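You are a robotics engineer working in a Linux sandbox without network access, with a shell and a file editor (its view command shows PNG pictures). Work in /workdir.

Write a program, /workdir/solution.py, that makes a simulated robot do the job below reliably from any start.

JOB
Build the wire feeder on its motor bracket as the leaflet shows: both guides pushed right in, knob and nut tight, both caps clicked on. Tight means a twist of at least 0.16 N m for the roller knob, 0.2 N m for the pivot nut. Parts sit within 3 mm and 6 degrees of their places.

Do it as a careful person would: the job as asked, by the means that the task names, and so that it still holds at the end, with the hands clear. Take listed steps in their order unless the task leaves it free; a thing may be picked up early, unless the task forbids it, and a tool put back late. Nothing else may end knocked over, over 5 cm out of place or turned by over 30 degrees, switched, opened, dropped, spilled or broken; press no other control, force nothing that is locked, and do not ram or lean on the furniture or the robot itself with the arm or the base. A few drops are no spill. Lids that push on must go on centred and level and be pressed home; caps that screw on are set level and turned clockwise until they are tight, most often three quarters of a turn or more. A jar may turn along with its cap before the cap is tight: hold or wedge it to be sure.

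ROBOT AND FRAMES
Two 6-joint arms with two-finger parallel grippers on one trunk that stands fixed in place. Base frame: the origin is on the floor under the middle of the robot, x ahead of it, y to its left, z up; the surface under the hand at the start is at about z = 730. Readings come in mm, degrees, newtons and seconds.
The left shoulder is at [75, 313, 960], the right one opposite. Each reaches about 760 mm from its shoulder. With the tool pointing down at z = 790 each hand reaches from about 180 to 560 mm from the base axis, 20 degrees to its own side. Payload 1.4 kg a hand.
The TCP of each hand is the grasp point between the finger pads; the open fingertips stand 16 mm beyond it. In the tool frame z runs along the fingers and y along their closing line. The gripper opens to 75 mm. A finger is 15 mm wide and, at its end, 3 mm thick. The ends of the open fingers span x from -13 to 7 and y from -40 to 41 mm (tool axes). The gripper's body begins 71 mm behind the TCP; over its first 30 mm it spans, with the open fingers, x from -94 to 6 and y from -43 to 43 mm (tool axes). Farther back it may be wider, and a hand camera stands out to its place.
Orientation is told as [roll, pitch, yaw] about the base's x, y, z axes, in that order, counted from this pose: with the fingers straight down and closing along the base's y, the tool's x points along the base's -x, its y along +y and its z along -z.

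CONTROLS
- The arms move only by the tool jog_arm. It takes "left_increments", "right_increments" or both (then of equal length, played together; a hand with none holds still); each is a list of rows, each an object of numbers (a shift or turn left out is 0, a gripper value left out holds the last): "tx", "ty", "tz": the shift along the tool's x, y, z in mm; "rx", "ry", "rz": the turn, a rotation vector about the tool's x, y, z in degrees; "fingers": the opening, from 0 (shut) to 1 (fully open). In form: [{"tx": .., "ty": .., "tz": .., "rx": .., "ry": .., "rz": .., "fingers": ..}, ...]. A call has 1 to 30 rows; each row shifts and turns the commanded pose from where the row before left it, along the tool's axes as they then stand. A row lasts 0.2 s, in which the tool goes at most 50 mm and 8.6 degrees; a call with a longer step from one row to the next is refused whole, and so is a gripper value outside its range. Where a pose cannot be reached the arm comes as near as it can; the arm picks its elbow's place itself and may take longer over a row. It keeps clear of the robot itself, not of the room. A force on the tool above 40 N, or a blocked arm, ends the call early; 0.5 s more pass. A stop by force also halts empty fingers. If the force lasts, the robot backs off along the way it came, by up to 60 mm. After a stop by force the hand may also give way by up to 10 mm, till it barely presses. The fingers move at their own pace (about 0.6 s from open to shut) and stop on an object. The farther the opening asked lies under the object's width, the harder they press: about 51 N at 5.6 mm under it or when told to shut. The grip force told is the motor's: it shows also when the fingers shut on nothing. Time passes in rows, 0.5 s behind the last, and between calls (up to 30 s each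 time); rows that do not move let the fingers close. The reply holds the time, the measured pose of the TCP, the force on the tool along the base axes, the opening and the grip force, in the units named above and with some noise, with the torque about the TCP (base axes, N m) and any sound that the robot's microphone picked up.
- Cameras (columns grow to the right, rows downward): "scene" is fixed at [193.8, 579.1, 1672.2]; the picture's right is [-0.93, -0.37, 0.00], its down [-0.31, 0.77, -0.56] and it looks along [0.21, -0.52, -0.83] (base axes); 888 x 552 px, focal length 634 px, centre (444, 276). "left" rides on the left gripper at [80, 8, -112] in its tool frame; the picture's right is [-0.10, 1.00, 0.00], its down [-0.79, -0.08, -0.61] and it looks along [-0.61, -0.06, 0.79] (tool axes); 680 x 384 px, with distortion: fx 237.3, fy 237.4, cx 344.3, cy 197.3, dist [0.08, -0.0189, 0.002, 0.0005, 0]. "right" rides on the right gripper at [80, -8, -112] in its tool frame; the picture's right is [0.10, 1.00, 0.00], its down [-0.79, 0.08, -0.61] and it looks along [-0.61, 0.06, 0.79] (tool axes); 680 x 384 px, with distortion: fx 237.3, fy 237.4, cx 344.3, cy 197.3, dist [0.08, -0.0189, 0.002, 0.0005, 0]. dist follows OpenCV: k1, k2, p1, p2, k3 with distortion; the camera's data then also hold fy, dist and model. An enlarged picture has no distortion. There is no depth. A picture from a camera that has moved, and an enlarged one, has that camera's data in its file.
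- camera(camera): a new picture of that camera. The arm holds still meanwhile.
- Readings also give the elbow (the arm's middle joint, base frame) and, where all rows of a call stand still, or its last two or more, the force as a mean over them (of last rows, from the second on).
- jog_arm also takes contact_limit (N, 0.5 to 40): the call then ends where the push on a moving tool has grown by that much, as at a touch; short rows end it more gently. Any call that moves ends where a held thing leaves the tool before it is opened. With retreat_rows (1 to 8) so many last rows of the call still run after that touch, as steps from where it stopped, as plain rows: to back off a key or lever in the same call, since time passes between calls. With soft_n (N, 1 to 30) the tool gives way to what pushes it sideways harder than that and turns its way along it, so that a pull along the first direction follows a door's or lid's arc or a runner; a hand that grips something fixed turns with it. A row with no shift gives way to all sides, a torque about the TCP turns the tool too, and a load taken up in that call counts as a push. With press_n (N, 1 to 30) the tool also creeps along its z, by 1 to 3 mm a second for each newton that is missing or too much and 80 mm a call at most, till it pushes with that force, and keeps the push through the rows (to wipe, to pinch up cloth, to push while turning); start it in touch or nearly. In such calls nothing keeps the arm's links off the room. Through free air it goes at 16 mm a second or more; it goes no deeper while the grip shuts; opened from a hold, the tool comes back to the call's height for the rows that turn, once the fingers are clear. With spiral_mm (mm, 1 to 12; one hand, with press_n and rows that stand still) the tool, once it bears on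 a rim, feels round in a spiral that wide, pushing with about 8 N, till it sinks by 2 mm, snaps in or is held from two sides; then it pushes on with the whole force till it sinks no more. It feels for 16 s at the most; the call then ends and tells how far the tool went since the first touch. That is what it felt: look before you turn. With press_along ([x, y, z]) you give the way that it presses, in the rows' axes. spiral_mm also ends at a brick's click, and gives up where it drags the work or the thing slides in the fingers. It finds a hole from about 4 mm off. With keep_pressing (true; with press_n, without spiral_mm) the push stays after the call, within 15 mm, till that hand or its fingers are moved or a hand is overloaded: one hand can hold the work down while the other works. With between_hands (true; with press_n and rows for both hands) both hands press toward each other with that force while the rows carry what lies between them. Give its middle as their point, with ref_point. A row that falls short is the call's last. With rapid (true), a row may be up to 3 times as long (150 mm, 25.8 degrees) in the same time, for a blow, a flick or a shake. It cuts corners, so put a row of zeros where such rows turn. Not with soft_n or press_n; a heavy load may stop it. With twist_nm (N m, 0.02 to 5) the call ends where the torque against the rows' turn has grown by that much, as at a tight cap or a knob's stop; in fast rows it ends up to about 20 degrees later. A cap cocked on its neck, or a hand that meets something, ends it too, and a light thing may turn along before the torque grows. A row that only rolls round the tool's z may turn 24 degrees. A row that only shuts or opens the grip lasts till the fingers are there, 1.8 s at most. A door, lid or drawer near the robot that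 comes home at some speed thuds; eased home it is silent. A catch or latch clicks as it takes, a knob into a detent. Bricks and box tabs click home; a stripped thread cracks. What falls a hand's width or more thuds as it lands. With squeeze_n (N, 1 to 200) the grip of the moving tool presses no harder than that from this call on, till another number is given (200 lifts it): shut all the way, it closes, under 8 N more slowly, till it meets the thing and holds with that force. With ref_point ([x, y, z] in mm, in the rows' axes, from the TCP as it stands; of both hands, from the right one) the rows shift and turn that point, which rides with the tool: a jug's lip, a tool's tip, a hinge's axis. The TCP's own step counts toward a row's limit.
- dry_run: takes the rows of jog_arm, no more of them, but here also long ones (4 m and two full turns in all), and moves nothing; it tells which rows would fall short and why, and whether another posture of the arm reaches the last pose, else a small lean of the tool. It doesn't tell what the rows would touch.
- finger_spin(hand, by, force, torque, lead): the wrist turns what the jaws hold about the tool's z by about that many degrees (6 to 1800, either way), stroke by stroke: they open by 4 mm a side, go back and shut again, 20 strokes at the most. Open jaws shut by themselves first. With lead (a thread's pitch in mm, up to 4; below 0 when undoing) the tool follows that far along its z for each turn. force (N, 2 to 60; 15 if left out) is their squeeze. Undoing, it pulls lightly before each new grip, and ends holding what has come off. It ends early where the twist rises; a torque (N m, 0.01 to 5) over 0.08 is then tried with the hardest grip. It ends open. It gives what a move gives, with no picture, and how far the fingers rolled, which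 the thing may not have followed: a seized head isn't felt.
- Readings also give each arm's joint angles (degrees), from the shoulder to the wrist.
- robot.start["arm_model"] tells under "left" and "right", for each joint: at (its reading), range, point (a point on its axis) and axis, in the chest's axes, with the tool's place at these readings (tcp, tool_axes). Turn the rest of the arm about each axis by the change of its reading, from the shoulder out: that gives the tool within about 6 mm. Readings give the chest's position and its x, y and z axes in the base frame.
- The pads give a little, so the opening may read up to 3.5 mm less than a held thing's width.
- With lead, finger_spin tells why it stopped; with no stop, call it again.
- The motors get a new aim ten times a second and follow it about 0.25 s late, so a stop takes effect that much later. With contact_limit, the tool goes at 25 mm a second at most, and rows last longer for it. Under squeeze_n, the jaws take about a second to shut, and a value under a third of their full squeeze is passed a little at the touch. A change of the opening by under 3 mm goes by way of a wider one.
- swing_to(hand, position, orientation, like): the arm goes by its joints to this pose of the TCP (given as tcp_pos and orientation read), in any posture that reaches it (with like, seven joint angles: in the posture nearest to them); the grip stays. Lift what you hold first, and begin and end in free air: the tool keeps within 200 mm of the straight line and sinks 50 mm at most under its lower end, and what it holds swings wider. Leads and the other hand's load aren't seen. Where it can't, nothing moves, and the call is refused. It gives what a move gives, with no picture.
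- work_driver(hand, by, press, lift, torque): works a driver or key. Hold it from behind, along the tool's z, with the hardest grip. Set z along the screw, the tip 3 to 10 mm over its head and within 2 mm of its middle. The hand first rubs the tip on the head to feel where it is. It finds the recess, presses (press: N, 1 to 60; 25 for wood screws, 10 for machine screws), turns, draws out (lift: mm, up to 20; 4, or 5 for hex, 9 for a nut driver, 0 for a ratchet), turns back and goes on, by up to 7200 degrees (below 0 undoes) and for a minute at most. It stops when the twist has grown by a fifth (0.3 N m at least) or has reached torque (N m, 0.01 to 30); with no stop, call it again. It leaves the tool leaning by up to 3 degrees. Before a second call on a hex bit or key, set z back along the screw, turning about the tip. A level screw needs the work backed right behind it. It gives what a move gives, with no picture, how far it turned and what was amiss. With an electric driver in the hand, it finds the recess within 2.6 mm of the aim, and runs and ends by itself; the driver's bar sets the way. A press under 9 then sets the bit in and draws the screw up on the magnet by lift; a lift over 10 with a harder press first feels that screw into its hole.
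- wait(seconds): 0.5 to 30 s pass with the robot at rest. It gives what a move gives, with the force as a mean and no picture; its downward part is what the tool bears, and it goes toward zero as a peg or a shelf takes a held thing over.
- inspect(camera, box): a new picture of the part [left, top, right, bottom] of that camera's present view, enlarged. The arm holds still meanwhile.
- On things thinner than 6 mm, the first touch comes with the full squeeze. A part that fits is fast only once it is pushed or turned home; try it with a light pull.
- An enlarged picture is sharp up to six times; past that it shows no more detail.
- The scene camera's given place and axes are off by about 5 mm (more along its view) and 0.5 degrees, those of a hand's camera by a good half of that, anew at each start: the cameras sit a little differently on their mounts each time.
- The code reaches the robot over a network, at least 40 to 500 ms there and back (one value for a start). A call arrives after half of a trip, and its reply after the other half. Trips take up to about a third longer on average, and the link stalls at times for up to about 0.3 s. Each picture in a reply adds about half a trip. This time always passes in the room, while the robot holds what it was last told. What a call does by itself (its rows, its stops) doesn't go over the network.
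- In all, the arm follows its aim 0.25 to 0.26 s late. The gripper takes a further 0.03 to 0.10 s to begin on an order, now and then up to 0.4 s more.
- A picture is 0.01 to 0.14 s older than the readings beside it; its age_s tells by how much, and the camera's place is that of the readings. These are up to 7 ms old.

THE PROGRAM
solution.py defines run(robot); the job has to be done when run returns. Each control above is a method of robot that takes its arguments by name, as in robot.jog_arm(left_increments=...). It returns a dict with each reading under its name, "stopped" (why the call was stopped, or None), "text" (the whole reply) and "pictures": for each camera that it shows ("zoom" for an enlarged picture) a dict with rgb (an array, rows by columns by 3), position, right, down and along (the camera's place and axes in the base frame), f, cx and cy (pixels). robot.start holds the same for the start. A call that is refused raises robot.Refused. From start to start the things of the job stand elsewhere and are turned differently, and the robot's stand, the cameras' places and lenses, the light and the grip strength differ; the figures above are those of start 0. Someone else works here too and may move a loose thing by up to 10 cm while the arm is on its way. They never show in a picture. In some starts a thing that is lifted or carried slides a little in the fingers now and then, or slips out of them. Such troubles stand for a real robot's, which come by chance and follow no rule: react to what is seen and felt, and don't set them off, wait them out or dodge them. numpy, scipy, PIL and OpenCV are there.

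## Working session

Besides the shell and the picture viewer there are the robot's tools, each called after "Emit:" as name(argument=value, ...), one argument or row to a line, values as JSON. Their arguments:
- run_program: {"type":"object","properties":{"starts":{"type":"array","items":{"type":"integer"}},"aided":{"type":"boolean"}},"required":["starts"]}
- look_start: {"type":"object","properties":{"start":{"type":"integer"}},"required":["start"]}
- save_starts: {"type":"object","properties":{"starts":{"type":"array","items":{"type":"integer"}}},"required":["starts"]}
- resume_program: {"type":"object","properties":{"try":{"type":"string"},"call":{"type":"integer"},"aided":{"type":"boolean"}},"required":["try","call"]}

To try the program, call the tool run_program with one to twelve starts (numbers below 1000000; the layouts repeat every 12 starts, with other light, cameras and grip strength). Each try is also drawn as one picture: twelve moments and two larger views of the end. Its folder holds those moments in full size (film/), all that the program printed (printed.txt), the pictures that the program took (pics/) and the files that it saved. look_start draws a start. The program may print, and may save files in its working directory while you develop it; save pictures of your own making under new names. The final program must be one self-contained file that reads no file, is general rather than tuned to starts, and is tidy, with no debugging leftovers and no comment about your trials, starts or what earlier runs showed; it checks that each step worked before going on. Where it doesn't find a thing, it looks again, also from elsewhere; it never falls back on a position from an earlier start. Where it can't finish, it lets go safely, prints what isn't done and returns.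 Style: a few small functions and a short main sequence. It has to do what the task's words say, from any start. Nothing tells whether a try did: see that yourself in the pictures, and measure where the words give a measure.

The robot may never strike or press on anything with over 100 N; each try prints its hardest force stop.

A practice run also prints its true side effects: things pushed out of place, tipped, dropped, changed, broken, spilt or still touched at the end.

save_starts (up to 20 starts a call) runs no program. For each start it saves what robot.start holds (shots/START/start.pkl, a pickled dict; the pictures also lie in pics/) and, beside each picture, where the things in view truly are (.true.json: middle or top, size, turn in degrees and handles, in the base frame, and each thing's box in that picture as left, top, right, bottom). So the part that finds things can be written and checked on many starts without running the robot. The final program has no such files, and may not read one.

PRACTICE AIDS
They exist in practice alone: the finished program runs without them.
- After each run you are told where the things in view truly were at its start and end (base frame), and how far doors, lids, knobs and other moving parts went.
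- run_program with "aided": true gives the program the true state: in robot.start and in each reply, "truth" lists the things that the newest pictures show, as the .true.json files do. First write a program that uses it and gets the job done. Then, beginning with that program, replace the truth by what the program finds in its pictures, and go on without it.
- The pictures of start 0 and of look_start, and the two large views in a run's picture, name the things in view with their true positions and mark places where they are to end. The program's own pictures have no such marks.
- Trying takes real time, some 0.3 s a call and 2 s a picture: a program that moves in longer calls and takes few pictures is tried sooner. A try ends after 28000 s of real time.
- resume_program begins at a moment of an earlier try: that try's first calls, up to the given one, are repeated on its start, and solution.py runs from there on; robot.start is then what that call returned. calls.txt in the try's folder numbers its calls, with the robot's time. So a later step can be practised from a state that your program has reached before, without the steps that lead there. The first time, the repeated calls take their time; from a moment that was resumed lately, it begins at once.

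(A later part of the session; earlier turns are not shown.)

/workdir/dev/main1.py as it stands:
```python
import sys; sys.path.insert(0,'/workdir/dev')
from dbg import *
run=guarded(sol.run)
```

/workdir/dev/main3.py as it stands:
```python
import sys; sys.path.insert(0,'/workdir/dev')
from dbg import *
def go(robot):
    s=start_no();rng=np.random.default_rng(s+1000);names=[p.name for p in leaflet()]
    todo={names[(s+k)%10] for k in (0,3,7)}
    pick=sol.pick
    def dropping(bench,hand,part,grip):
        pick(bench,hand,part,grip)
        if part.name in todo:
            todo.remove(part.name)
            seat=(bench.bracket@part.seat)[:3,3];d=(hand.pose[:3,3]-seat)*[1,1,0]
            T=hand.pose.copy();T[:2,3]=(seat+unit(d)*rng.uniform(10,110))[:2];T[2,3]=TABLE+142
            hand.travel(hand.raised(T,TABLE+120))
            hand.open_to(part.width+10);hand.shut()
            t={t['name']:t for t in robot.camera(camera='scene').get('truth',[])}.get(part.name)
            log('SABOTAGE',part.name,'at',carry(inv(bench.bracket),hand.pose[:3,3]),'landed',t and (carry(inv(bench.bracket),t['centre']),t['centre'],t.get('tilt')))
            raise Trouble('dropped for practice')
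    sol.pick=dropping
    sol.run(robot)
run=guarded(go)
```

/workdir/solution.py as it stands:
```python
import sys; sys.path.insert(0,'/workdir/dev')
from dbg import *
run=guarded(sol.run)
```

View /workdir/dev/v/m.png

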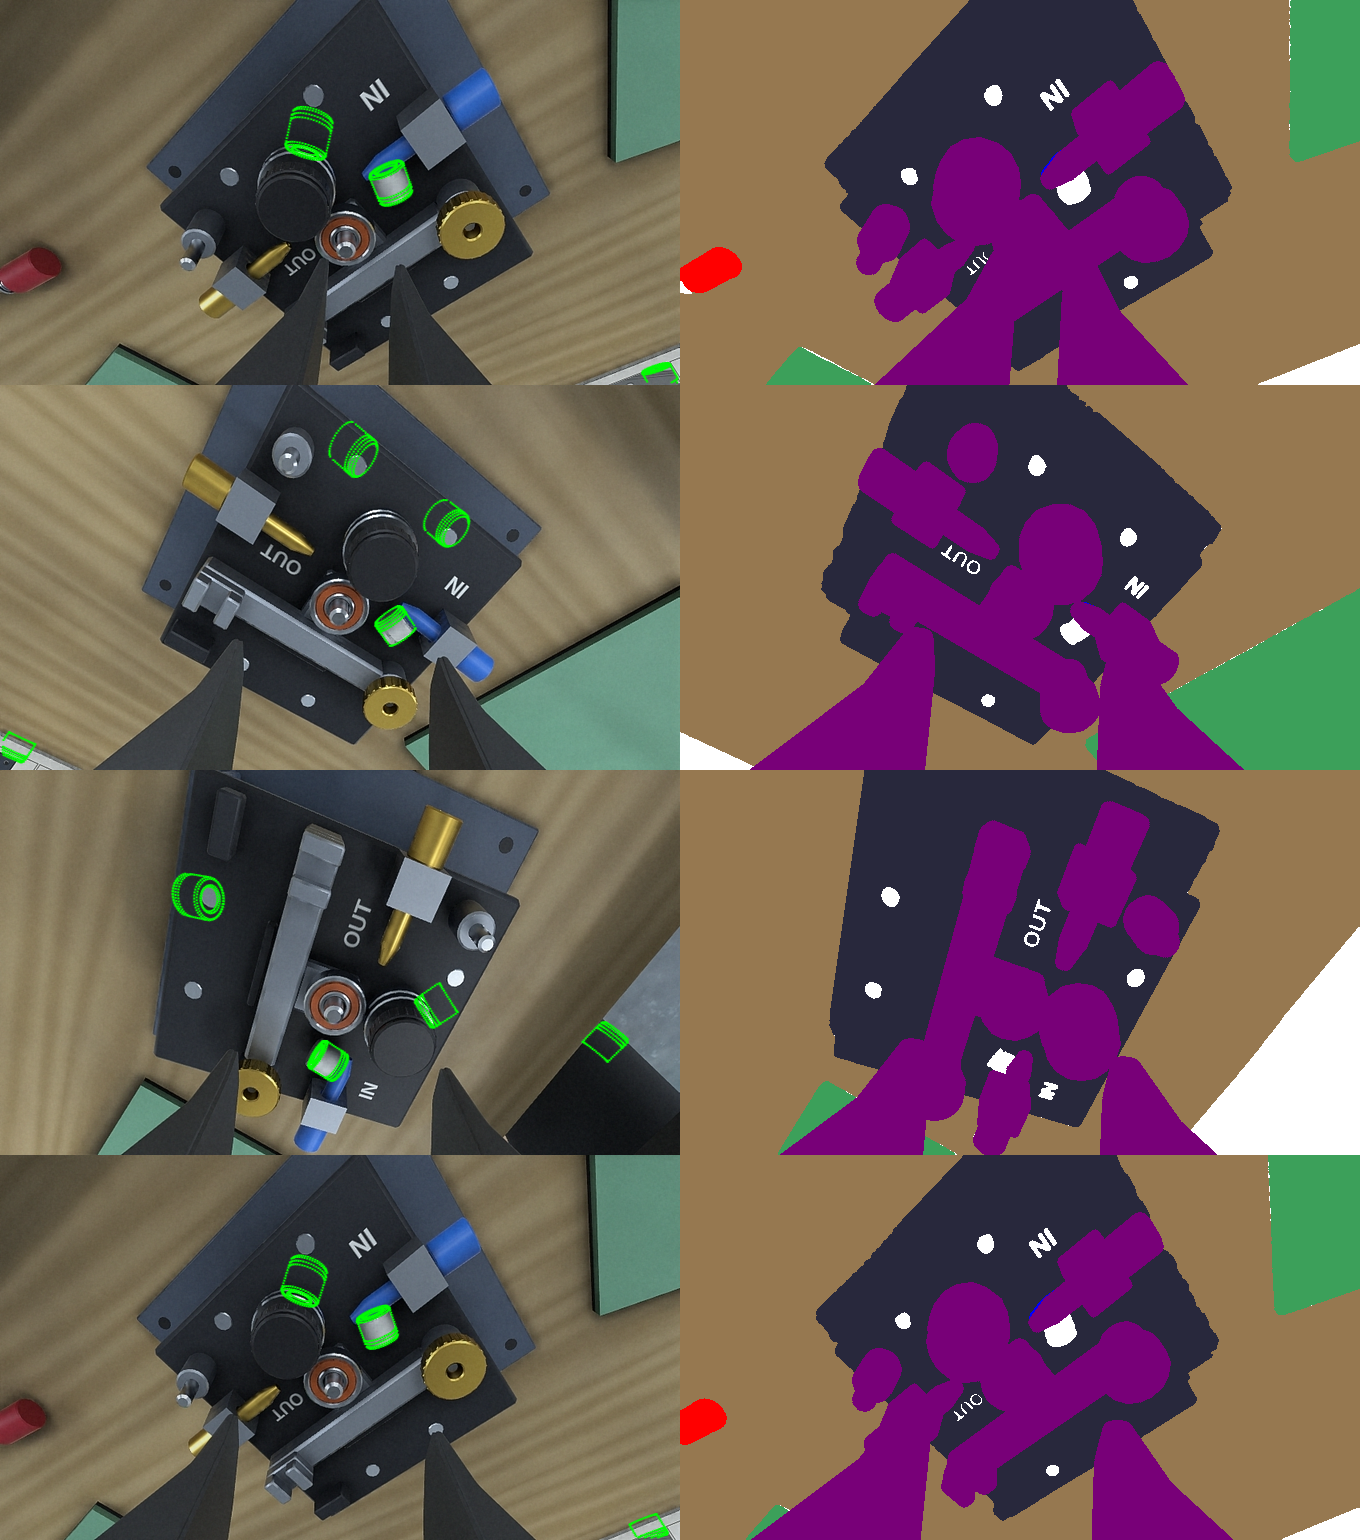

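```bash
cd /workdir; cp dev/main3.py solution.py
```

```text
(no output)
```

Emit:
run_program(
  starts=[12,13,14,15,16,17,18,19,20,21,22,23],
  aided=true,
)

```text
start 12: the program ran to its end; ended at 1050 s after 776 calls; force stops 0; side effects: none; picture: runs/042_start12/film.png
truly, at the start (base frame, mm): feed motor bracket middle [394.0, -7.0, 781.0], turned 84.0 degrees; drive roller middle [610.0, 370.0, 736.0], turned 93.0 degrees; inlet guide middle [468.0, 400.0, 736.0], turned -22.0 degrees; outlet guide middle [446.0, -211.0, 746.0], turned -168.0 degrees; pressure arm middle [368.0, 184.0, 753.0], turned 72.0 degrees; pressure bearing middle [582.0, -36.0, 734.0], turned -13.0 degrees; tension lever middle [601.0, -148.0, 738.0], turned -140.0 degrees; roller knob middle [298.0, 237.0, 738.0], turned -139.0 degrees; pivot nut middle [519.0, 217.0, 747.0], turned 74.0 degrees; bearing cap middle [306.0, -266.0, 736.0], turned -108.0 degrees; lever cap middle [362.0, -237.0, 746.0], turned -179.0 degrees; roller parts board middle [460.0, 280.0, 742.0], turned -90.0 degrees; lever parts board middle [460.0, -200.0, 742.0], turned -90.0 degrees
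truly, at the end (base frame, mm): feed motor bracket middle [392.0, -5.0, 781.0], turned 81.0 degrees; drive roller middle [428.0, -11.0, 808.0], turned -167.0 degrees; inlet guide middle [404.0, -56.0, 807.0], turned -100.0 degrees; outlet guide middle [420.0, 43.0, 808.0], turned 82.0 degrees; pressure arm middle [387.0, -3.0, 810.0], turned 81.0 degrees; pressure bearing middle [582.0, -36.0, 734.0], turned -13.0 degrees; tension lever middle [601.0, -148.0, 738.0], turned -140.0 degrees; roller knob middle [428.0, -10.0, 823.0], turned 5.0 degrees; pivot nut middle [396.0, 18.0, 810.0], turned 102.0 degrees; bearing cap middle [306.0, -266.0, 736.0], turned -108.0 degrees; lever cap middle [362.0, -237.0, 746.0], turned -179.0 degrees; locking peg middle [322.0, -564.0, 747.0], turned -90.0 degrees; locking peg middle [322.0, -618.0, 747.0], turned -90.0 degrees; castor wheel middle [426.0, -500.0, 746.0], turned to -0.1 degrees (shut 0.0, open 360.0); castor bag middle [433.0, -528.0, 751.0]; castor fork middle [433.0, -520.0, 750.0], turned to -1.6 degrees (shut 0.0, open 360.0)
truly, parts that move: castor wheel turns from 0 (shut) to 360 (open) degrees: -0.1 at the start, -0.1 to -0.1 on the way, -0.1 at the end; castor fork turns from 0 (shut) to 360 (open) degrees: -1.6 at the start, -1.6 to -1.5 on the way, -1.6 at the end
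Not done: pivot nut, pressure bearing, bearing cap, tension lever, lever cap.

start 13: the program ran to its end; ended at 1824 s after 949 calls; force stops 0; side effects: wf knob is still touched; picture: runs/042_start13/film.png
truly, at the start (base frame, mm): feed motor bracket middle [463.0, -117.0, 781.0], turned -87.0 degrees; drive roller middle [236.0, -65.0, 736.0], turned -176.0 degrees; inlet guide middle [487.0, 124.0, 746.0], turned -164.0 degrees; outlet guide middle [456.0, -394.0, 746.0], turned 127.0 degrees; pressure arm middle [366.0, 235.0, 754.0], turned -159.0 degrees; pressure bearing middle [295.0, -183.0, 734.0], turned -86.0 degrees; tension lever middle [285.0, -379.0, 738.0], turned 5.0 degrees; roller knob middle [303.0, -70.0, 738.0], turned 81.0 degrees; pivot nut middle [493.0, 12.0, 737.0], turned -4.0 degrees; bearing cap middle [257.0, -464.0, 736.0], turned -141.0 degrees; lever cap middle [369.0, -481.0, 736.0], turned -7.0 degrees; roller parts board middle [403.0, 154.0, 742.0], turned -103.0 degrees; lever parts board middle [423.0, -324.0, 742.0], turned -96.0 degrees
truly, at the end (base frame, mm): feed motor bracket middle [459.0, -112.0, 781.0], turned -90.0 degrees; drive roller middle [423.0, -112.0, 808.0], turned -132.0 degrees; inlet guide middle [440.0, -63.0, 807.0], turned 90.0 degrees; outlet guide middle [439.0, -161.0, 807.0], turned -90.0 degrees; pressure arm middle [366.0, 235.0, 754.0], turned -159.0 degrees; pressure bearing middle [295.0, -183.0, 734.0], turned -86.0 degrees; tension lever middle [285.0, -379.0, 738.0], turned 5.0 degrees; roller knob middle [90.0, 41.0, 148.0], turned -17.0 degrees; pivot nut middle [493.0, 12.0, 737.0], turned -4.0 degrees; bearing cap middle [257.0, -464.0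, 736.0], turned -141.0 degrees; lever cap middle [369.0, -481.0, 736.0], turned -7.0 degrees; lever parts board middle [423.0, -324.0, 742.0], turned -96.0 degrees; castor wheel middle [375.0, -651.0, 746.0], turned to -0.1 degrees (shut 0.0, open 360.0); castor fork middle [383.0, -670.0, 750.0], turned to -1.6 degrees (shut 0.0, open 360.0); castor bag middle [383.0, -678.0, 751.0]; locking peg middle [272.0, -714.0, 747.0], turned -90.0 degrees
truly, parts that move: castor wheel turns from 0 (shut) to 360 (open) degrees: -0.1 at the start, -0.1 to -0.1 on the way, -0.1 at the end; castor fork turns from 0 (shut) to 360 (open) degrees: -1.6 at the start, -1.6 to -1.5 on the way, -1.6 at the end; castor fork turns from 0 (shut) to 360 (open) degrees: -1.5 at the start, -1.5 to -1.5 on the way, -1.5 at the end; castor fork turns from 0 (shut) to 360 (open) degrees: -1.6 at the start, -1.6 to -1.6 on the way, -1.6 at the end
Not done: roller knob, pressure arm, pivot nut, pressure bearing, bearing cap, tension lever, lever cap.

start 14: the program ran to its end; ended at 1346 s after 909 calls; force stops 0; side effects: none; picture: runs/042_start14/film.png
truly, at the start (base frame, mm): feed motor bracket middle [404.0, -28.0, 781.0], turned -102.0 degrees; drive roller middle [572.0, 2.0, 736.0], turned -159.0 degrees; inlet guide middle [566.0, 283.0, 736.0], turned -154.0 degrees; outlet guide middle [383.0, -188.0, 736.0], turned -143.0 degrees; pressure arm middle [222.0, 230.0, 744.0], turned -31.0 degrees; pressure bearing middle [286.0, -161.0, 734.0], turned 139.0 degrees; tension lever middle [249.0, -405.0, 738.0], turned -161.0 degrees; roller knob middle [337.0, 140.0, 748.0], turned -90.0 degrees; pivot nut middle [440.0, 120.0, 747.0],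 turned 38.0 degrees; bearing cap middle [258.0, -306.0, 746.0], turned -8.0 degrees; lever cap middle [356.0, -337.0, 746.0], turned 100.0 degrees; lever parts board middle [359.0, -324.0, 742.0], turned -82.0 degrees; roller parts board middle [410.0, 180.0, 742.0], turned -90.0 degrees
truly, at the end (base frame, mm): feed motor bracket middle [404.0, -27.0, 781.0], turned -102.0 degrees; drive roller middle [369.0, -19.0, 808.0], turned -171.0 degrees; inlet guide middle [394.0, 26.0, 807.0], turned 82.0 degrees; outlet guide middle [374.0, -71.0, 807.0], turned -102.0 degrees; pressure arm middle [409.0, -29.0, 810.0], turned -101.0 degrees; pressure bearing middle [397.0, -26.0, 807.0], turned 169.0 degrees; tension lever middle [400.0, -74.0, 820.0], turned -101.0 degrees; roller knob middle [369.0, -20.0, 823.0], turned -86.0 degrees; pivot nut middle [429.0, 14.0, 817.0], turned 3.0 degrees; bearing cap middle [397.0, -26.0, 819.0], turned 21.0 degrees; lever cap middle [349.0, -64.0, 831.0], turned 118.0 degrees; lever parts board middle [359.0, -324.0, 742.0], turned -82.0 degrees; castor wheel middle [375.0, -601.0, 746.0], turned to -0.1 degrees (shut 0.0, open 360.0); locking peg middle [272.0, -664.0, 747.0], turned -90.0 degrees; castor bag middle [383.0, -628.0, 751.0]; castor fork middle [383.0, -620.0, 750.0], turned to -1.6 degrees (shut 0.0, open 360.0)
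truly, parts that move: castor wheel turns from 0 (shut) to 360 (open) degrees: -0.1 at the start, -0.1 to -0.1 on the way, -0.1 at the end; castor fork turns from 0 (shut) to 360 (open) degrees: -1.6 at the start, -1.6 to -1.5 on the way, -1.6 at the end
The wire feeder is built.

start 15: the program ran to its end; ended at 1814 s after 1156 calls; force stops 0; side effects: none; picture: runs/042_start15/film.png
truly, at the start (base frame, mm): feed motor bracket middle [415.0, -29.0, 781.0], turned 42.0 degrees; drive roller middle [242.0, 78.0, 736.0], turned -37.0 degrees; inlet guide middle [560.0, 261.0, 736.0], turned 112.0 degrees; outlet guide middle [449.0, -187.0, 746.0], turned 99.0 degrees; pressure arm middle [340.0, 337.0, 744.0], turned 3.0 degrees; pressure bearing middle [239.0, -50.0, 734.0], turned 109.0 degrees; tension lever middle [281.0, -234.0, 742.0], turned 143.0 degrees; roller knob middle [263.0, 224.0, 738.0], turned 164.0 degrees; pivot nut middle [542.0, 119.0, 737.0], turned 112.0 degrees; bearing cap middle [272.0, -321.0, 736.0], turned 140.0 degrees; lever cap middle [393.0, -375.0, 736.0], turned -60.0 degrees; roller parts board middle [410.0, 230.0, 742.0], turned -90.0 degrees; lever parts board middle [410.0, -250.0, 742.0], turned -90.0 degrees; wire feeder leaflet middle [707.0, 38.0, 863.0], turned -90.0 degrees
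truly, at the end (base frame, mm): feed motor bracket middle [414.0, -29.0, 781.0], turned 41.0 degrees; drive roller middle [438.0, -57.0, 808.0], turned -32.0 degrees; inlet guide middle [390.0, -78.0, 807.0], turned -139.0 degrees; outlet guide middle [464.0, -12.0, 807.0], turned 41.0 degrees; pressure arm middle [412.0, -25.0, 810.0], turned 41.0 degrees; pressure bearing middle [419.0, -35.0, 807.0], turned 168.0 degrees; tension lever middle [446.0, 5.0, 820.0], turned 41.0 degrees; roller knob middle [438.0, -57.0, 823.0], turned 61.0 degrees; pivot nut middle [370.0, -47.0, 817.0], turned -179.0 degrees; bearing cap middle [419.0, -34.0, 819.0], turned -71.0 degrees; lever cap middle [480.0, -34.0, 831.0], turned 40.0 degrees; locking peg middle [272.0, -614.0, 747.0], turned -90.0 degrees; castor wheel middle [375.0, -551.0, 746.0], turned to -0.1 degrees (shut 0.0, open 360.0); castor bag middle [383.0, -578.0, 751.0]; castor fork middle [383.0, -570.0, 750.0], turned to -1.6 degrees (shut 0.0, open 360.0); base castor middle [386.0, -589.0, 755.0], turned 174.0 degrees
truly, parts that move: castor wheel turns from 0 (shut) to 360 (open) degrees: -0.1 at the start, -0.1 to -0.1 on the way, -0.1 at the end; castor fork turns from 0 (shut) to 360 (open) degrees: -1.6 at the start, -1.6 to -1.5 on the way, -1.6 at the end
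The wire feeder is built.

start 16: the program ran to its end; ended at 1171 s after 862 calls; force stops 0; side effects: none; picture: runs/042_start16/film.png
truly, at the start (base frame, mm): feed motor bracket middle [363.0, -101.0, 781.0], turned -83.0 degrees; drive roller middle [458.0, 136.0, 746.0], turned -88.0 degrees; inlet guide middle [462.0, 225.0, 736.0], turned -7.0 degrees; outlet guide middle [512.0, -262.0, 736.0], turned -81.0 degrees; pressure arm middle [339.0, 88.0, 754.0], turned -107.0 degrees; pressure bearing middle [503.0, -479.0, 740.0], turned -82.0 degrees; tension lever middle [284.0, -346.0, 738.0], turned -7.0 degrees; roller knob middle [282.0, 175.0, 748.0], turned -74.0 degrees; pivot nut middle [545.0, 108.0, 737.0], turned 137.0 degrees; bearing cap middle [472.0, -497.0, 736.0], turned -105.0 degrees; lever cap middle [492.0, -438.0, 746.0], turned -79.0 degrees; roller parts board middle [356.0, 130.0, 742.0], turned -103.0 degrees; castor wheel middle [375.0, -651.0, 746.0], turned to -0.1 degrees (shut 0.0, open 360.0); locking peg middle [272.0, -714.0, 747.0], turned -90.0 degrees; castor bag middle [383.0, -678.0, 751.0]; castor fork middle [383.0, -670.0, 750.0], turned to -1.6 degrees (shut 0.0, open 360.0)
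truly, at the end (base frame, mm): feed motor bracket middle [363.0, -101.0, 781.0], turned -83.0 degrees; drive roller middle [327.0, -106.0, 808.0], turned -133.0 degrees; inlet guide middle [337.0, -53.0, 807.0], turned 101.0 degrees; outlet guide middle [348.0, -152.0, 807.0], turned -84.0 degrees; pressure arm middle [339.0, 88.0, 754.0], turned -107.0 degrees; pressure bearing middle [503.0, -479.0, 740.0], turned -82.0 degrees; tension lever middle [284.0, -346.0, 738.0], turned -7.0 degrees; roller knob middle [323.0, -77.0, 804.0], turned -69.0 degrees; pivot nut middle [545.0, 108.0, 737.0], turned 137.0 degrees; bearing cap middle [472.0, -497.0, 736.0], turned -105.0 degrees; lever cap middle [492.0, -438.0, 746.0], turned -79.0 degrees; castor wheel middle [375.0, -651.0, 746.0], turned to -0.1 degrees (shut 0.0, open 360.0); lever parts board middle [479.0, -387.0, 742.0], turned -79.0 degrees; castor fork middle [383.0, -670.0, 750.0], turned to -1.6 degrees (shut 0.0, open 360.0); castor bag middle [383.0, -678.0, 751.0]; locking peg middle [272.0, -714.0, 747.0], turned -90.0 degrees
truly, parts that move: castor wheel turns from 0 (shut) to 360 (open) degrees: -0.1 at the start, -0.1 to -0.1 on the way, -0.1 at the end; castor fork turns from 0 (shut) to 360 (open) degrees: -1.6 at the start, -1.6 to -1.6 on the way, -1.6 at the end
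Not done: roller knob, pressure arm, pivot nut, pressure bearing, bearing cap, tension lever, lever cap.

start 17: the program ran to its end; ended at 935 s after 575 calls; force stops 0; side effects: none; picture: runs/042_start17/film.png
truly, at the start (base frame, mm): feed motor bracket middle [482.0, -23.0, 781.0], turned -92.0 degrees; drive roller middle [636.0, 63.0, 736.0], turned -162.0 degrees; inlet guide middle [578.0, 370.0, 736.0], turned -102.0 degrees; outlet guide middle [445.0, -179.0, 746.0], turned -146.0 degrees; pressure arm middle [329.0, 305.0, 744.0], turned -107.0 degrees; pressure bearing middle [335.0, -89.0, 734.0], turned -12.0 degrees; tension lever middle [587.0, -197.0, 742.0], turned -74.0 degrees; roller knob middle [333.0, 133.0, 738.0], turned 40.0 degrees; pivot nut middle [518.0, 187.0, 747.0], turned 127.0 degrees; bearing cap middle [307.0, -243.0, 736.0], turned -92.0 degrees; lever cap middle [446.0, -318.0, 746.0], turned 73.0 degrees; lever parts board middle [460.0, -250.0, 742.0], turned -90.0 degrees; roller parts board middle [515.0, 267.0, 742.0], turned -106.0 degrees
truly, at the end (base frame, mm): feed motor bracket middle [480.0, -23.0, 781.0], turned -96.0 degrees; drive roller middle [445.0, -20.0, 808.0], turned -172.0 degrees; inlet guide middle [465.0, 28.0, 807.0], turned 84.0 degrees; outlet guide middle [455.0, -71.0, 807.0], turned -96.0 degrees; pressure arm middle [420.0, 103.0, 740.0], turned -110.0 degrees; pressure bearing middle [335.0, -89.0, 734.0], turned -12.0 degrees; tension lever middle [587.0, -197.0, 742.0], turned -74.0 degrees; roller knob middle [445.0, -20.0, 823.0], turned -121.0 degrees; pivot nut middle [518.0, 187.0, 747.0], turned 127.0 degrees; bearing cap middle [307.0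, -243.0, 736.0], turned -92.0 degrees; lever cap middle [446.0, -318.0, 746.0], turned 73.0 degrees; castor wheel middle [425.0, -551.0, 746.0], turned to -0.1 degrees (shut 0.0, open 360.0); castor bag middle [433.0, -578.0, 751.0]; castor fork middle [433.0, -570.0, 750.0], turned to -1.6 degrees (shut 0.0, open 360.0); locking peg middle [322.0, -668.0, 747.0], turned -90.0 degrees; base castor middle [436.0, -589.0, 755.0], turned 174.0 degrees
truly, parts that move: castor wheel turns from 0 (shut) to 360 (open) degrees: -0.1 at the start, -0.1 to -0.1 on the way, -0.1 at the end; castor fork turns from 0 (shut) to 360 (open) degrees: -1.6 at the start, -1.6 to -1.5 on the way, -1.6 at the end
Not done: pressure arm, pivot nut, pressure bearing, bearing cap, tension lever, lever cap.

start 18: the program ran to its end; ended at 1657 s after 1195 calls; force stops 0; side effects: none; picture: runs/042_start18/film.png
truly, at the start (base frame, mm): feed motor bracket middle [422.0, -55.0, 781.0], turned -45.0 degrees; drive roller middle [542.0, 298.0, 736.0], turned 126.0 degrees; inlet guide middle [515.0, 224.0, 746.0], turned 109.0 degrees; outlet guide middle [422.0, -286.0, 746.0], turned 177.0 degrees; pressure arm middle [318.0, 245.0, 744.0], turned -128.0 degrees; pressure bearing middle [537.0, -262.0, 744.0], turned -88.0 degrees; tension lever middle [563.0, -206.0, 738.0], turned 80.0 degrees; roller knob middle [374.0, 107.0, 748.0], turned -13.0 degrees; pivot nut middle [549.0, 168.0, 747.0], turned -165.0 degrees; bearing cap middle [299.0, -346.0, 736.0], turned 138.0 degrees; lever cap middle [485.0, -461.0, 736.0], turned -177.0 degrees; locking peg middle [322.0, -664.0, 747.0], turned -90.0 degrees; castor wheel middle [425.0, -601.0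, 746.0], turned to -0.1 degrees (shut 0.0, open 360.0); castor bag middle [433.0, -628.0, 751.0]; castor fork middle [433.0, -620.0, 750.0], turned to -1.6 degrees (shut 0.0, open 360.0); base castor middle [436.0, -639.0, 755.0], turned 174.0 degrees
truly, at the end (base frame, mm): feed motor bracket middle [422.0, -55.0, 781.0], turned -46.0 degrees; drive roller middle [396.0, -80.0, 808.0], turned 104.0 degrees; inlet guide middle [373.0, -34.0, 807.0], turned 134.0 degrees; outlet guide middle [442.0, -104.0, 807.0], turned -45.0 degrees; pressure arm middle [426.0, -52.0, 810.0], turned -45.0 degrees; pressure bearing middle [417.0, -60.0, 807.0], turned 57.0 degrees; tension lever middle [459.0, -85.0, 820.0], turned -46.0 degrees; roller knob middle [396.0, -80.0, 823.0], turned -16.0 degrees; pivot nut middle [402.0, -12.0, 817.0], turned 142.0 degrees; bearing cap middle [417.0, -60.0, 819.0], turned -162.0 degrees; lever cap middle [422.0, -121.0, 831.0], turned -119.0 degrees; locking peg middle [322.0, -664.0, 747.0], turned -90.0 degrees; castor wheel middle [425.0, -601.0, 746.0], turned to -0.1 degrees (shut 0.0, open 360.0); castor fork middle [433.0, -620.0, 750.0], turned to -1.6 degrees (shut 0.0, open 360.0); castor bag middle [433.0, -628.0, 751.0]; lever parts board middle [460.0, -300.0, 742.0], turned -90.0 degrees
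truly, parts that move: castor wheel turns from 0 (shut) to 360 (open) degrees: -0.1 at the start, -0.1 to -0.1 on the way, -0.1 at the end; castor fork turns from 0 (shut) to 360 (open) degrees: -1.6 at the start, -1.6 to -1.5 on the way, -1.6 at the end; castor fork turns from 0 (shut) to 360 (open) degrees: -1.6 at the start, -1.6 to -1.6 on the way, -1.6 at the end; castor fork turns from 0 (shut) to 360 (open) degrees: -1.5 at the start, -1.5 to -1.5 on the way, -1.5 at the end
The wire feeder is built.

start 19: the program ran to its end; ended at 1709 s after 1187 calls; force stops 0; side effects: none; picture: runs/042_start19/film.png
truly, at the start (base frame, mm): feed motor bracket middle [508.0, -21.0, 781.0], turned -80.0 degrees; drive roller middle [465.0, 132.0, 741.0], turned -161.0 degrees; inlet guide middle [512.0, 274.0, 746.0], turned 117.0 degrees; outlet guide middle [332.0, -174.0, 746.0], turned 20.0 degrees; pressure arm middle [568.0, 378.0, 744.0], turned -155.0 degrees; pressure bearing middle [591.0, -196.0, 734.0], turned 125.0 degrees; tension lever middle [261.0, -154.0, 738.0], turned -3.0 degrees; roller knob middle [326.0, 113.0, 738.0], turned 152.0 degrees; pivot nut middle [625.0, 182.0, 737.0], turned -2.0 degrees; bearing cap middle [296.0, -380.0, 736.0], turned -9.0 degrees; lever cap middle [368.0, -295.0, 746.0], turned 52.0 degrees; lever parts board middle [395.0, -243.0, 742.0], turned -82.0 degrees; roller parts board middle [460.0, 230.0, 742.0], turned -90.0 degrees
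truly, at the end (base frame, mm): feed motor bracket middle [506.0, -22.0, 781.0], turned -82.0 degrees; drive roller middle [470.0, -27.0, 808.0], turned -12.0 degrees; inlet guide middle [479.0, 29.0, 808.0], turned 101.0 degrees; outlet guide middle [492.0, -73.0, 807.0], turned -82.0 degrees; pressure arm middle [511.0, -23.0, 810.0], turned -82.0 degrees; pressure bearing middle [489.0, -83.0, 819.0], turned 71.0 degrees; tension lever middle [261.0, -154.0, 738.0], turned -3.0 degrees; roller knob middle [470.0, -27.0, 823.0], turned 151.0 degrees; pivot nut middle [515.0, 25.0, 817.0], turned 8.0 degrees; bearing cap middle [296.0, -380.0, 736.0], turned -9.0 degrees; lever cap middle [368.0, -295.0, 746.0], turned 52.0 degrees; locking peg middle [322.0, -614.0, 747.0], turned -90.0 degrees; castor wheel middle [425.0, -551.0, 746.0], turned to -0.1 degrees (shut 0.0, open 360.0); castor bag middle [433.0, -578.0, 751.0]; castor fork middle [433.0, -570.0, 750.0], turned to -1.6 degrees (shut 0.0, open 360.0); base castor middle [436.0, -589.0, 755.0], turned 174.0 degrees
truly, parts that move: castor wheel turns from 0 (shut) to 360 (open) degrees: -0.1 at the start, -0.1 to -0.1 on the way, -0.1 at the end; castor fork turns from 0 (shut) to 360 (open) degrees: -1.6 at the start, -1.6 to -1.5 on the way, -1.6 at the end
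Not done: pressure bearing, bearing cap, tension lever, lever cap.

start 20: the program ran to its end; ended at 1168 s after 915 calls; force stops 0; side effects: none; picture: runs/042_start20/film.png
truly, at the start (base frame, mm): feed motor bracket middle [361.0, 54.0, 781.0], turned 18.0 degrees; drive roller middle [545.0, 180.0, 736.0], turned 37.0 degrees; inlet guide middle [483.0, 391.0, 736.0], turned -154.0 degrees; outlet guide middle [389.0, -104.0, 741.0], turned 44.0 degrees; pressure arm middle [330.0, 394.0, 750.0], turned 140.0 degrees; pressure bearing middle [250.0, -179.0, 734.0], turned 10.0 degrees; tension lever middle [470.0, -173.0, 744.0], turned -39.0 degrees; roller knob middle [290.0, 263.0, 748.0], turned 170.0 degrees; pivot nut middle [599.0, 235.0, 737.0], turned -35.0 degrees; bearing cap middle [244.0, -224.0, 736.0], turned 9.0 degrees; lever cap middle [417.0, -267.0, 746.0], turned -149.0 degrees; roller parts board middle [378.0, 276.0, 742.0], turned -98.0 degrees; lever parts board middle [414.0, -227.0, 742.0], turned -117.0 degrees
truly, at the end (base frame, mm): feed motor bracket middle [361.0, 54.0, 781.0], turned 18.0 degrees; drive roller middle [372.0, 20.0, 808.0], turned -11.0 degrees; inlet guide middle [320.0, 20.0, 807.0], turned -161.0 degrees; outlet guide middle [413.0, 51.0, 807.0], turned 18.0 degrees; pressure arm middle [330.0, 394.0, 750.0], turned 140.0 degrees; pressure bearing middle [250.0, -179.0, 734.0], turned 10.0 degrees; tension lever middle [470.0, -173.0, 744.0], turned -39.0 degrees; roller knob middle [356.0, 59.0, 804.0], turned 156.0 degrees; pivot nut middle [599.0, 235.0, 737.0], turned -35.0 degrees; bearing cap middle [244.0, -224.0, 736.0], turned 9.0 degrees; lever cap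 middle [417.0, -267.0, 746.0], turned -149.0 degrees; locking peg middle [272.0, -564.0, 747.0], turned -90.0 degrees; castor wheel middle [376.0, -501.0, 746.0], turned to -0.1 degrees (shut 0.0, open 360.0); castor bag middle [383.0, -528.0, 751.0]; castor fork middle [383.0, -520.0, 750.0], turned to -1.6 degrees (shut 0.0, open 360.0); base castor middle [386.0, -539.0, 755.0], turned 174.0 degrees
truly, parts that move: castor wheel turns from 0 (shut) to 360 (open) degrees: -0.1 at the start, -0.1 to -0.1 on the way, -0.1 at the end; castor fork turns from 0 (shut) to 360 (open) degrees: -1.6 at the start, -1.6 to -1.5 on the way, -1.6 at the end
Not done: roller knob, pressure arm, pivot nut, pressure bearing, bearing cap, tension lever, lever cap.

start 21: the program ran to its end; ended at 326 s after 200 calls; force stops 0; side effects: none; picture: runs/042_start21/film.png
truly, at the start (base frame, mm): feed motor bracket middle [410.0, -110.0, 781.0], turned -90.0 degrees; drive roller middle [261.0, 226.0, 736.0], turned -21.0 degrees; inlet guide middle [563.0, 148.0, 736.0], turned 121.0 degrees; outlet guide middle [426.0, -305.0, 746.0], turned 62.0 degrees; pressure arm middle [245.0, 9.0, 744.0], turned -73.0 degrees; pressure bearing middle [571.0, -161.0, 734.0], turned -62.0 degrees; tension lever middle [455.0, -227.0, 738.0], turned 84.0 degrees; roller knob middle [336.0, 11.0, 738.0], turned 64.0 degrees; pivot nut middle [564.0, -17.0, 737.0], turned -21.0 degrees; bearing cap middle [271.0, -328.0, 736.0], turned 139.0 degrees; lever cap middle [412.0, -391.0, 746.0], turned 115.0 degrees; roller parts board middle [410.0, 130.0, 742.0], turned -90.0 degrees; lever parts board middle [472.0, -360.0, 742.0], turned -91.0 degrees
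truly, at the end (base frame, mm): feed motor bracket middle [410.0, -110.0, 781.0], turned -90.0 degrees; drive roller middle [261.0, 226.0, 736.0], turned -21.0 degrees; inlet guide middle [389.0, -61.0, 807.0], turned 90.0 degrees; outlet guide middle [407.0, -249.0, 736.0], turned 15.0 degrees; pressure arm middle [245.0, 9.0, 744.0], turned -73.0 degrees; pressure bearing middle [571.0, -161.0, 734.0], turned -62.0 degrees; tension lever middle [474.0, -231.0, 738.0], turned 78.0 degrees; roller knob middle [336.0, 11.0, 738.0], turned 64.0 degrees; pivot nut middle [564.0, -17.0, 737.0], turned -21.0 degrees; bearing cap middle [271.0, -328.0, 736.0], turned 139.0 degrees; lever cap middle [412.0, -391.0, 746.0], turned 115.0 degrees; castor wheel middle [375.0, -651.0, 746.0], turned to -0.1 degrees (shut 0.0, open 360.0); lever parts board middle [472.0, -360.0, 742.0], turned -91.0 degrees; castor fork middle [383.0, -670.0, 750.0], turned to -1.6 degrees (shut 0.0, open 360.0); castor bag middle [383.0, -678.0, 751.0]; locking peg middle [272.0, -714.0, 747.0], turned -90.0 degrees
truly, parts that move: castor wheel turns from 0 (shut) to 360 (open) degrees: -0.1 at the start, -0.1 to -0.1 on the way, -0.1 at the end; castor fork turns from 0 (shut) to 360 (open) degrees: -1.6 at the start, -1.6 to -1.5 on the way, -1.6 at the end
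Not done: outlet guide, drive roller, roller knob, pressure arm, pivot nut, pressure bearing, bearing cap, tension lever, lever cap.

start 22: the program ran to its end; ended at 1827 s after 1267 calls; force stops 0; side effects: none; picture: runs/042_start22/film.png
truly, at the start (base frame, mm): feed motor bracket middle [425.0, 26.0, 781.0], turned -78.0 degrees; drive roller middle [239.0, 23.0, 736.0], turned -164.0 degrees; inlet guide middle [473.0, 369.0, 736.0], turned -155.0 degrees; outlet guide middle [317.0, -267.0, 746.0], turned -10.0 degrees; pressure arm middle [313.0, 253.0, 754.0], turned 138.0 degrees; pressure bearing middle [373.0, -110.0, 734.0], turned -67.0 degrees; tension lever middle [224.0, -131.0, 738.0], turned 104.0 degrees; roller knob middle [251.0, 149.0, 743.0], turned -102.0 degrees; pivot nut middle [542.0, 199.0, 737.0], turned -168.0 degrees; bearing cap middle [177.0, -295.0, 736.0], turned -1.0 degrees; lever cap middle [356.0, -331.0, 746.0], turned -136.0 degrees; roller parts board middle [360.0, 230.0, 742.0], turned -90.0 degrees; lever parts board middle [392.0, -293.0, 742.0], turned -102.0 degrees; wire feeder leaflet middle [678.0, -105.0, 863.0], turned -87.0 degrees
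truly, at the end (base frame, mm): feed motor bracket middle [425.0, 27.0, 781.0], turned -79.0 degrees; drive roller middle [389.0, 19.0, 808.0], turned -24.0 degrees; inlet guide middle [396.0, 71.0, 807.0], turned 101.0 degrees; outlet guide middle [414.0, -26.0, 807.0], turned -79.0 degrees; pressure arm middle [430.0, 26.0, 810.0], turned -79.0 degrees; pressure bearing middle [419.0, 25.0, 807.0], turned 117.0 degrees; tension lever middle [439.0, -18.0, 820.0], turned -79.0 degrees; roller knob middle [389.0, 20.0, 823.0], turned 26.0 degrees; pivot nut middle [431.0, 74.0, 817.0], turned 154.0 degrees; lever cap middle [389.0, -29.0, 831.0], turned -114.0 degrees; castor wheel middle [325.0, -550.0, 746.0], turned to -0.1 degrees (shut 0.0, open 360.0); castor bag middle [333.0, -578.0, 751.0]; castor fork middle [333.0, -570.0, 750.0], turned to -1.6 degrees (shut 0.0, open 360.0); locking peg middle [222.0, -614.0, 747.0], turned -90.0 degrees; base castor middle [336.0, -589.0, 755.0], turned 174.0 degrees; locking peg middle [222.0, -668.0, 747.0], turned -90.0 degrees
truly, parts that move: castor wheel turns from 0 (shut) to 360 (open) degrees: -0.1 at the start, -0.1 to -0.1 on the way, -0.1 at the end; castor fork turns from 0 (shut) to 360 (open) degrees: -1.6 at the start, -1.6 to -1.5 on the way, -1.6 at the end
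The wire feeder is built.

start 23: the program ran to its end; ended at 1285 s after 977 calls; force stops 0; side effects: none; picture: runs/042_start23/film.png
truly, at the start (base frame, mm): feed motor bracket middle [426.0, -57.0, 781.0], turned -83.0 degrees; drive roller middle [483.0, 318.0, 736.0], turned -112.0 degrees; inlet guide middle [620.0, 223.0, 745.0], turned 9.0 degrees; outlet guide middle [544.0, -212.0, 746.0], turned 102.0 degrees; pressure arm middle [527.0, 169.0, 754.0], turned 96.0 degrees; pressure bearing middle [640.0, -185.0, 744.0], turned 77.0 degrees; tension lever middle [602.0, -294.0, 748.0], turned 121.0 degrees; roller knob middle [370.0, 84.0, 738.0], turned 54.0 degrees; pivot nut middle [655.0, 24.0, 737.0], turned 48.0 degrees; bearing cap middle [324.0, -323.0, 736.0], turned -17.0 degrees; lever cap middle [432.0, -371.0, 736.0], turned 14.0 degrees; locking peg middle [372.0, -664.0, 747.0], turned -90.0 degrees; castor wheel middle [475.0, -601.0, 746.0], turned to -0.1 degrees (shut 0.0, open 360.0); locking peg middle [372.0, -718.0, 747.0], turned -90.0 degrees; castor bag middle [483.0, -628.0, 751.0]; castor fork middle [483.0, -620.0, 750.0], turned to -1.6 degrees (shut 0.0, open 360.0)
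truly, at the end (base frame, mm): feed motor bracket middle [411.0, -60.0, 781.0], turned -86.0 degrees; drive roller middle [376.0, -63.0, 808.0], turned 179.0 degrees; inlet guide middle [387.0, -12.0, 807.0], turned 94.0 degrees; outlet guide middle [395.0, -111.0, 807.0], turned -87.0 degrees; pressure arm middle [417.0, -61.0, 810.0], turned -86.0 degrees; pressure bearing middle [405.0, -61.0, 807.0], turned 145.0 degrees; tension lever middle [421.0, -107.0, 820.0], turned -86.0 degrees; roller knob middle [376.0, -63.0, 823.0], turned 87.0 degrees; pivot nut middle [424.0, -14.0, 817.0], turned 43.0 degrees; bearing cap middle [405.0, -61.0, 819.0], turned -58.0 degrees; lever cap middle [369.0, -110.0, 831.0], turned 46.0 degrees; locking peg middle [372.0, -664.0, 747.0], turned -90.0 degrees; castor wheel middle [475.0, -601.0, 746.0], turned to -0.1 degrees (shut 0.0, open 360.0); castor fork middle [483.0, -620.0, 750.0], turned to -1.6 degrees (shut 0.0, open 360.0); castor bag middle [483.0, -628.0, 751.0]; locking peg middle [372.0, -718.0, 747.0], turned -90.0 degrees
truly, parts that move: castor wheel turns from 0 (shut) to 360 (open) degrees: -0.1 at the start, -0.1 to -0.1 on the way, -0.1 at the end; castor fork turns from 0 (shut) to 360 (open) degrees: -1.6 at the start, -1.6 to -1.5 on the way, -1.6 at the end
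The wire feeder is built.
```

```bash
cd /workdir; cp dev/main1.py solution.py; cd dev; for s in $(seq 12 23); do echo == $s; grep -h -e SABOTAGE -e TROUBLE -e "Not done" -e "is built" -e Error ../runs/042_start$s/o.txt | grep -v practice | cut -c1-170 | uniq -c -f1; done
```

```text
== 12
      1 [302] SABOTAGE drive roller at [ 37.35 -48.08 137.61] landed (array([ -16.23, -126.62,    6.7 ]), [518.0, -35.0, 736.0], 0)
      1 [629] SABOTAGE pivot nut at [ 34.5  -12.68 139.74] landed (array([20.92,  2.45, 79.47]), [396.0, 18.0, 810.0], 130)
      7 [650] TROUBLE neither hand can take the pivot nut as it lies
      1 [776] Not done: pivot nut, pressure bearing, bearing cap, tension lever, lever cap.
== 13
      1 [86] SABOTAGE inlet guide at [-150.13   -7.18  138.11] landed (array([-143.77,  -23.5 ,    6.  ]), [434.0, 26.0, 736.0], 168)
      1 [358] SABOTAGE roller knob at [ -6.02 -55.24 137.65] landed (array([-147.47, -366.41, -585.33]), [90.0, 41.0, 148.0], 180)
      1 [434] TROUBLE the roller knob is not to be found
      5 [516] TROUBLE something is in the way of the right hand
      1 [539] TROUBLE the roller knob is not where it was
      6 [606] TROUBLE the roller knob is not to be found
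      1 [949] Not done: roller knob, pressure arm, pivot nut, pressure bearing, bearing cap, tension lever, lever cap.
== 14
      1 [149] SABOTAGE outlet guide at [115.11 -17.75 135.32] landed (array([92.12,  0.46,  7.85]), [387.0, -119.0, 738.0], 2)
      1 [432] SABOTAGE pressure arm at [-87.55 -40.87 139.36] landed (array([-87.57,  32.64,  19.98]), [456.0, 51.0, 751.0], 4)
      1 [761] SABOTAGE bearing cap at [ 96.38 -31.36 143.  ] landed (array([ 98.29, -33.28,   5.09]), [353.0, -116.0, 736.0], 0)
      1 [909] The wire feeder is built.
== 15
      1 [226] SABOTAGE drive roller at [-10.86   8.95 137.35] landed (array([-11.1 ,  10.31,  72.06]), [400.0, -31.0, 802.0], 0)
      1 [264] TROUBLE the drive roller is not where it was
      1 [612] TROUBLE the pivot nut has slipped out
      1 [613] TROUBLE stopped in row 1 (left hand): the held thing left the tool; the commanded pose is now the measured one
      1 [636] SABOTAGE pivot nut at [ 25.1   23.26 135.64] landed (array([ 6.87, 57.88, 72.12]), [382.0, 18.0, 803.0], 180)
      1 [996] SABOTAGE tension lever at [-24.72 -51.62 163.92] landed (array([-101.12,  -34.78,    8.17]), [361.0, -123.0, 739.0], 34)
      1 [1012] TROUBLE the fingers have landed on something
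      1 [1156] The wire feeder is built.
== 16
      1 [262] SABOTAGE roller knob at [-29.75 -35.83 146.6 ] landed (array([-28.98, -34.18,  71.8 ]), [323.0, -77.0, 804.0], 0)
      7 [349] TROUBLE the roller knob is not to be found
      1 [862] Not done: roller knob, pressure arm, pivot nut, pressure bearing, bearing cap, tension lever, lever cap.
== 17
      1 [95] SABOTAGE inlet guide at [-157.26    9.69  134.71] landed (array([-149.49,  -99.69,    6.  ]), [391.0, 130.0, 736.0], 44)
      1 [243] TROUBLE the outlet guide does not go on
      1 [522] SABOTAGE pressure arm at [-123.56  -33.2   137.62] landed (array([-119.34,  -75.86,    8.63]), [420.0, 103.0, 740.0], 169)
      7 [532] TROUBLE neither hand can take the pressure arm as it lies
      1 [575] Not done: pressure arm, pivot nut, pressure bearing, bearing cap, tension lever, lever cap.
== 18
      1 [152] SABOTAGE outlet guide at [ 93.17 -81.62 138.44] landed (array([108.16, -68.94,   4.66]), [455.0, -181.0, 736.0], 6)
      1 [538] SABOTAGE pivot nut at [-51.03  69.   137.34] landed (array([-53.26,  83.23,   8.77]), [450.0, 40.0, 740.0], 167)
      1 [730] TROUBLE the pivot nut does not go on
      1 [1074] SABOTAGE tension lever at [143.09 -32.6  144.72] landed (array([176.42, -14.82,   8.03]), [540.0, -190.0, 738.0], 4)
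      1 [1195] The wire feeder is built.
== 19
      1 [235] SABOTAGE drive roller at [-32.38 -33.52 138.93] landed (array([-27.28, -38.6 ,  71.55]), [464.0, -2.0, 802.0], 0)
      1 [278] TROUBLE the fingers missed the drive roller
      1 [895] SABOTAGE pressure bearing at [ 45.76   9.25 137.84] landed (array([45.07, 13.43, 98.68]), [526.0, -64.0, 829.0], 0)
      1 [940] TROUBLE the fingers missed the pressure bearing
      1 [944] TROUBLE the pressure bearing is not where it was
      2 [973] TROUBLE neither hand can take the pressure bearing as it lies
      1 [1036] TROUBLE the pressure bearing is not where it was
      5 [1066] TROUBLE neither hand can take the pressure bearing as it lies
      1 [1187] Not done: pressure bearing, bearing cap, tension lever, lever cap.
== 20
      1 [95] SABOTAGE inlet guide at [-16.82  33.13 137.61] landed (array([-19.72, 141.85,   6.  ]), [297.0, 179.0, 736.0], 163)
      1 [337] SABOTAGE roller knob at [ -1.56   3.19 140.48] landed (array([-0.49,  8.43, 73.58]), [356.0, 59.0, 804.0], 0)
      7 [422] TROUBLE the roller knob is not to be found
      1 [915] Not done: roller knob, pressure arm, pivot nut, pressure bearing, bearing cap, tension lever, lever cap.
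== 21
      1 [156] SABOTAGE outlet guide at [107.31  -3.28 143.5 ] landed (array([133.61,   3.64,   5.36]), [407.0, -249.0, 736.0], 24)
      7 [163] TROUBLE neither hand can take the outlet guide as it lies
      1 [200] Not done: outlet guide, drive roller, roller knob, pressure arm, pivot nut, pressure bearing, bearing cap, tension lever, lever cap.
== 22
      1 [234] SABOTAGE drive roller at [ -1.36 -47.87 140.58] landed (array([ -0.33, -46.84,  80.3 ]), [374.0, 18.0, 811.0], 90)
      1 [663] SABOTAGE pivot nut at [-108.57   96.    137.78] landed (array([-107.45,   99.37,    6.36]), [497.0, 150.0, 737.0], 0)
      1 [929] TROUBLE the bearing cap is not where it was
      1 [998] TROUBLE the bearing cap is not to be found
      4 [1069] TROUBLE the right hand fell short
      1 [1075] TROUBLE the bearing cap is not where it was
      1 [1080] TROUBLE the right hand fell short
      1 [1216] SABOTAGE lever cap at [111.45 -66.84 143.63] landed (array([112.81, -62.56,   5.98]), [382.0, -95.0, 736.0], 0)
      1 [1267] The wire feeder is built.
== 23
      1 [115] SABOTAGE inlet guide at [-85.84  15.65 139.09] landed (array([-66.84, -97.57,   7.  ]), [319.0, -4.0, 737.0], 140)
      1 [312] SABOTAGE roller knob at [-102.15  -38.77  136.31] landed (array([-102.42,  -35.5 ,    6.07]), [376.0, 38.0, 738.0], 0)
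      1 [766] SABOTAGE pressure bearing at [ 60.88  74.23 136.24] landed (array([64.19, 78.1 ,  9.62]), [507.0, -111.0, 738.0], 0)
      1 [778] TROUBLE something is in the way of the right hand
      1 [977] The wire feeder is built.
```

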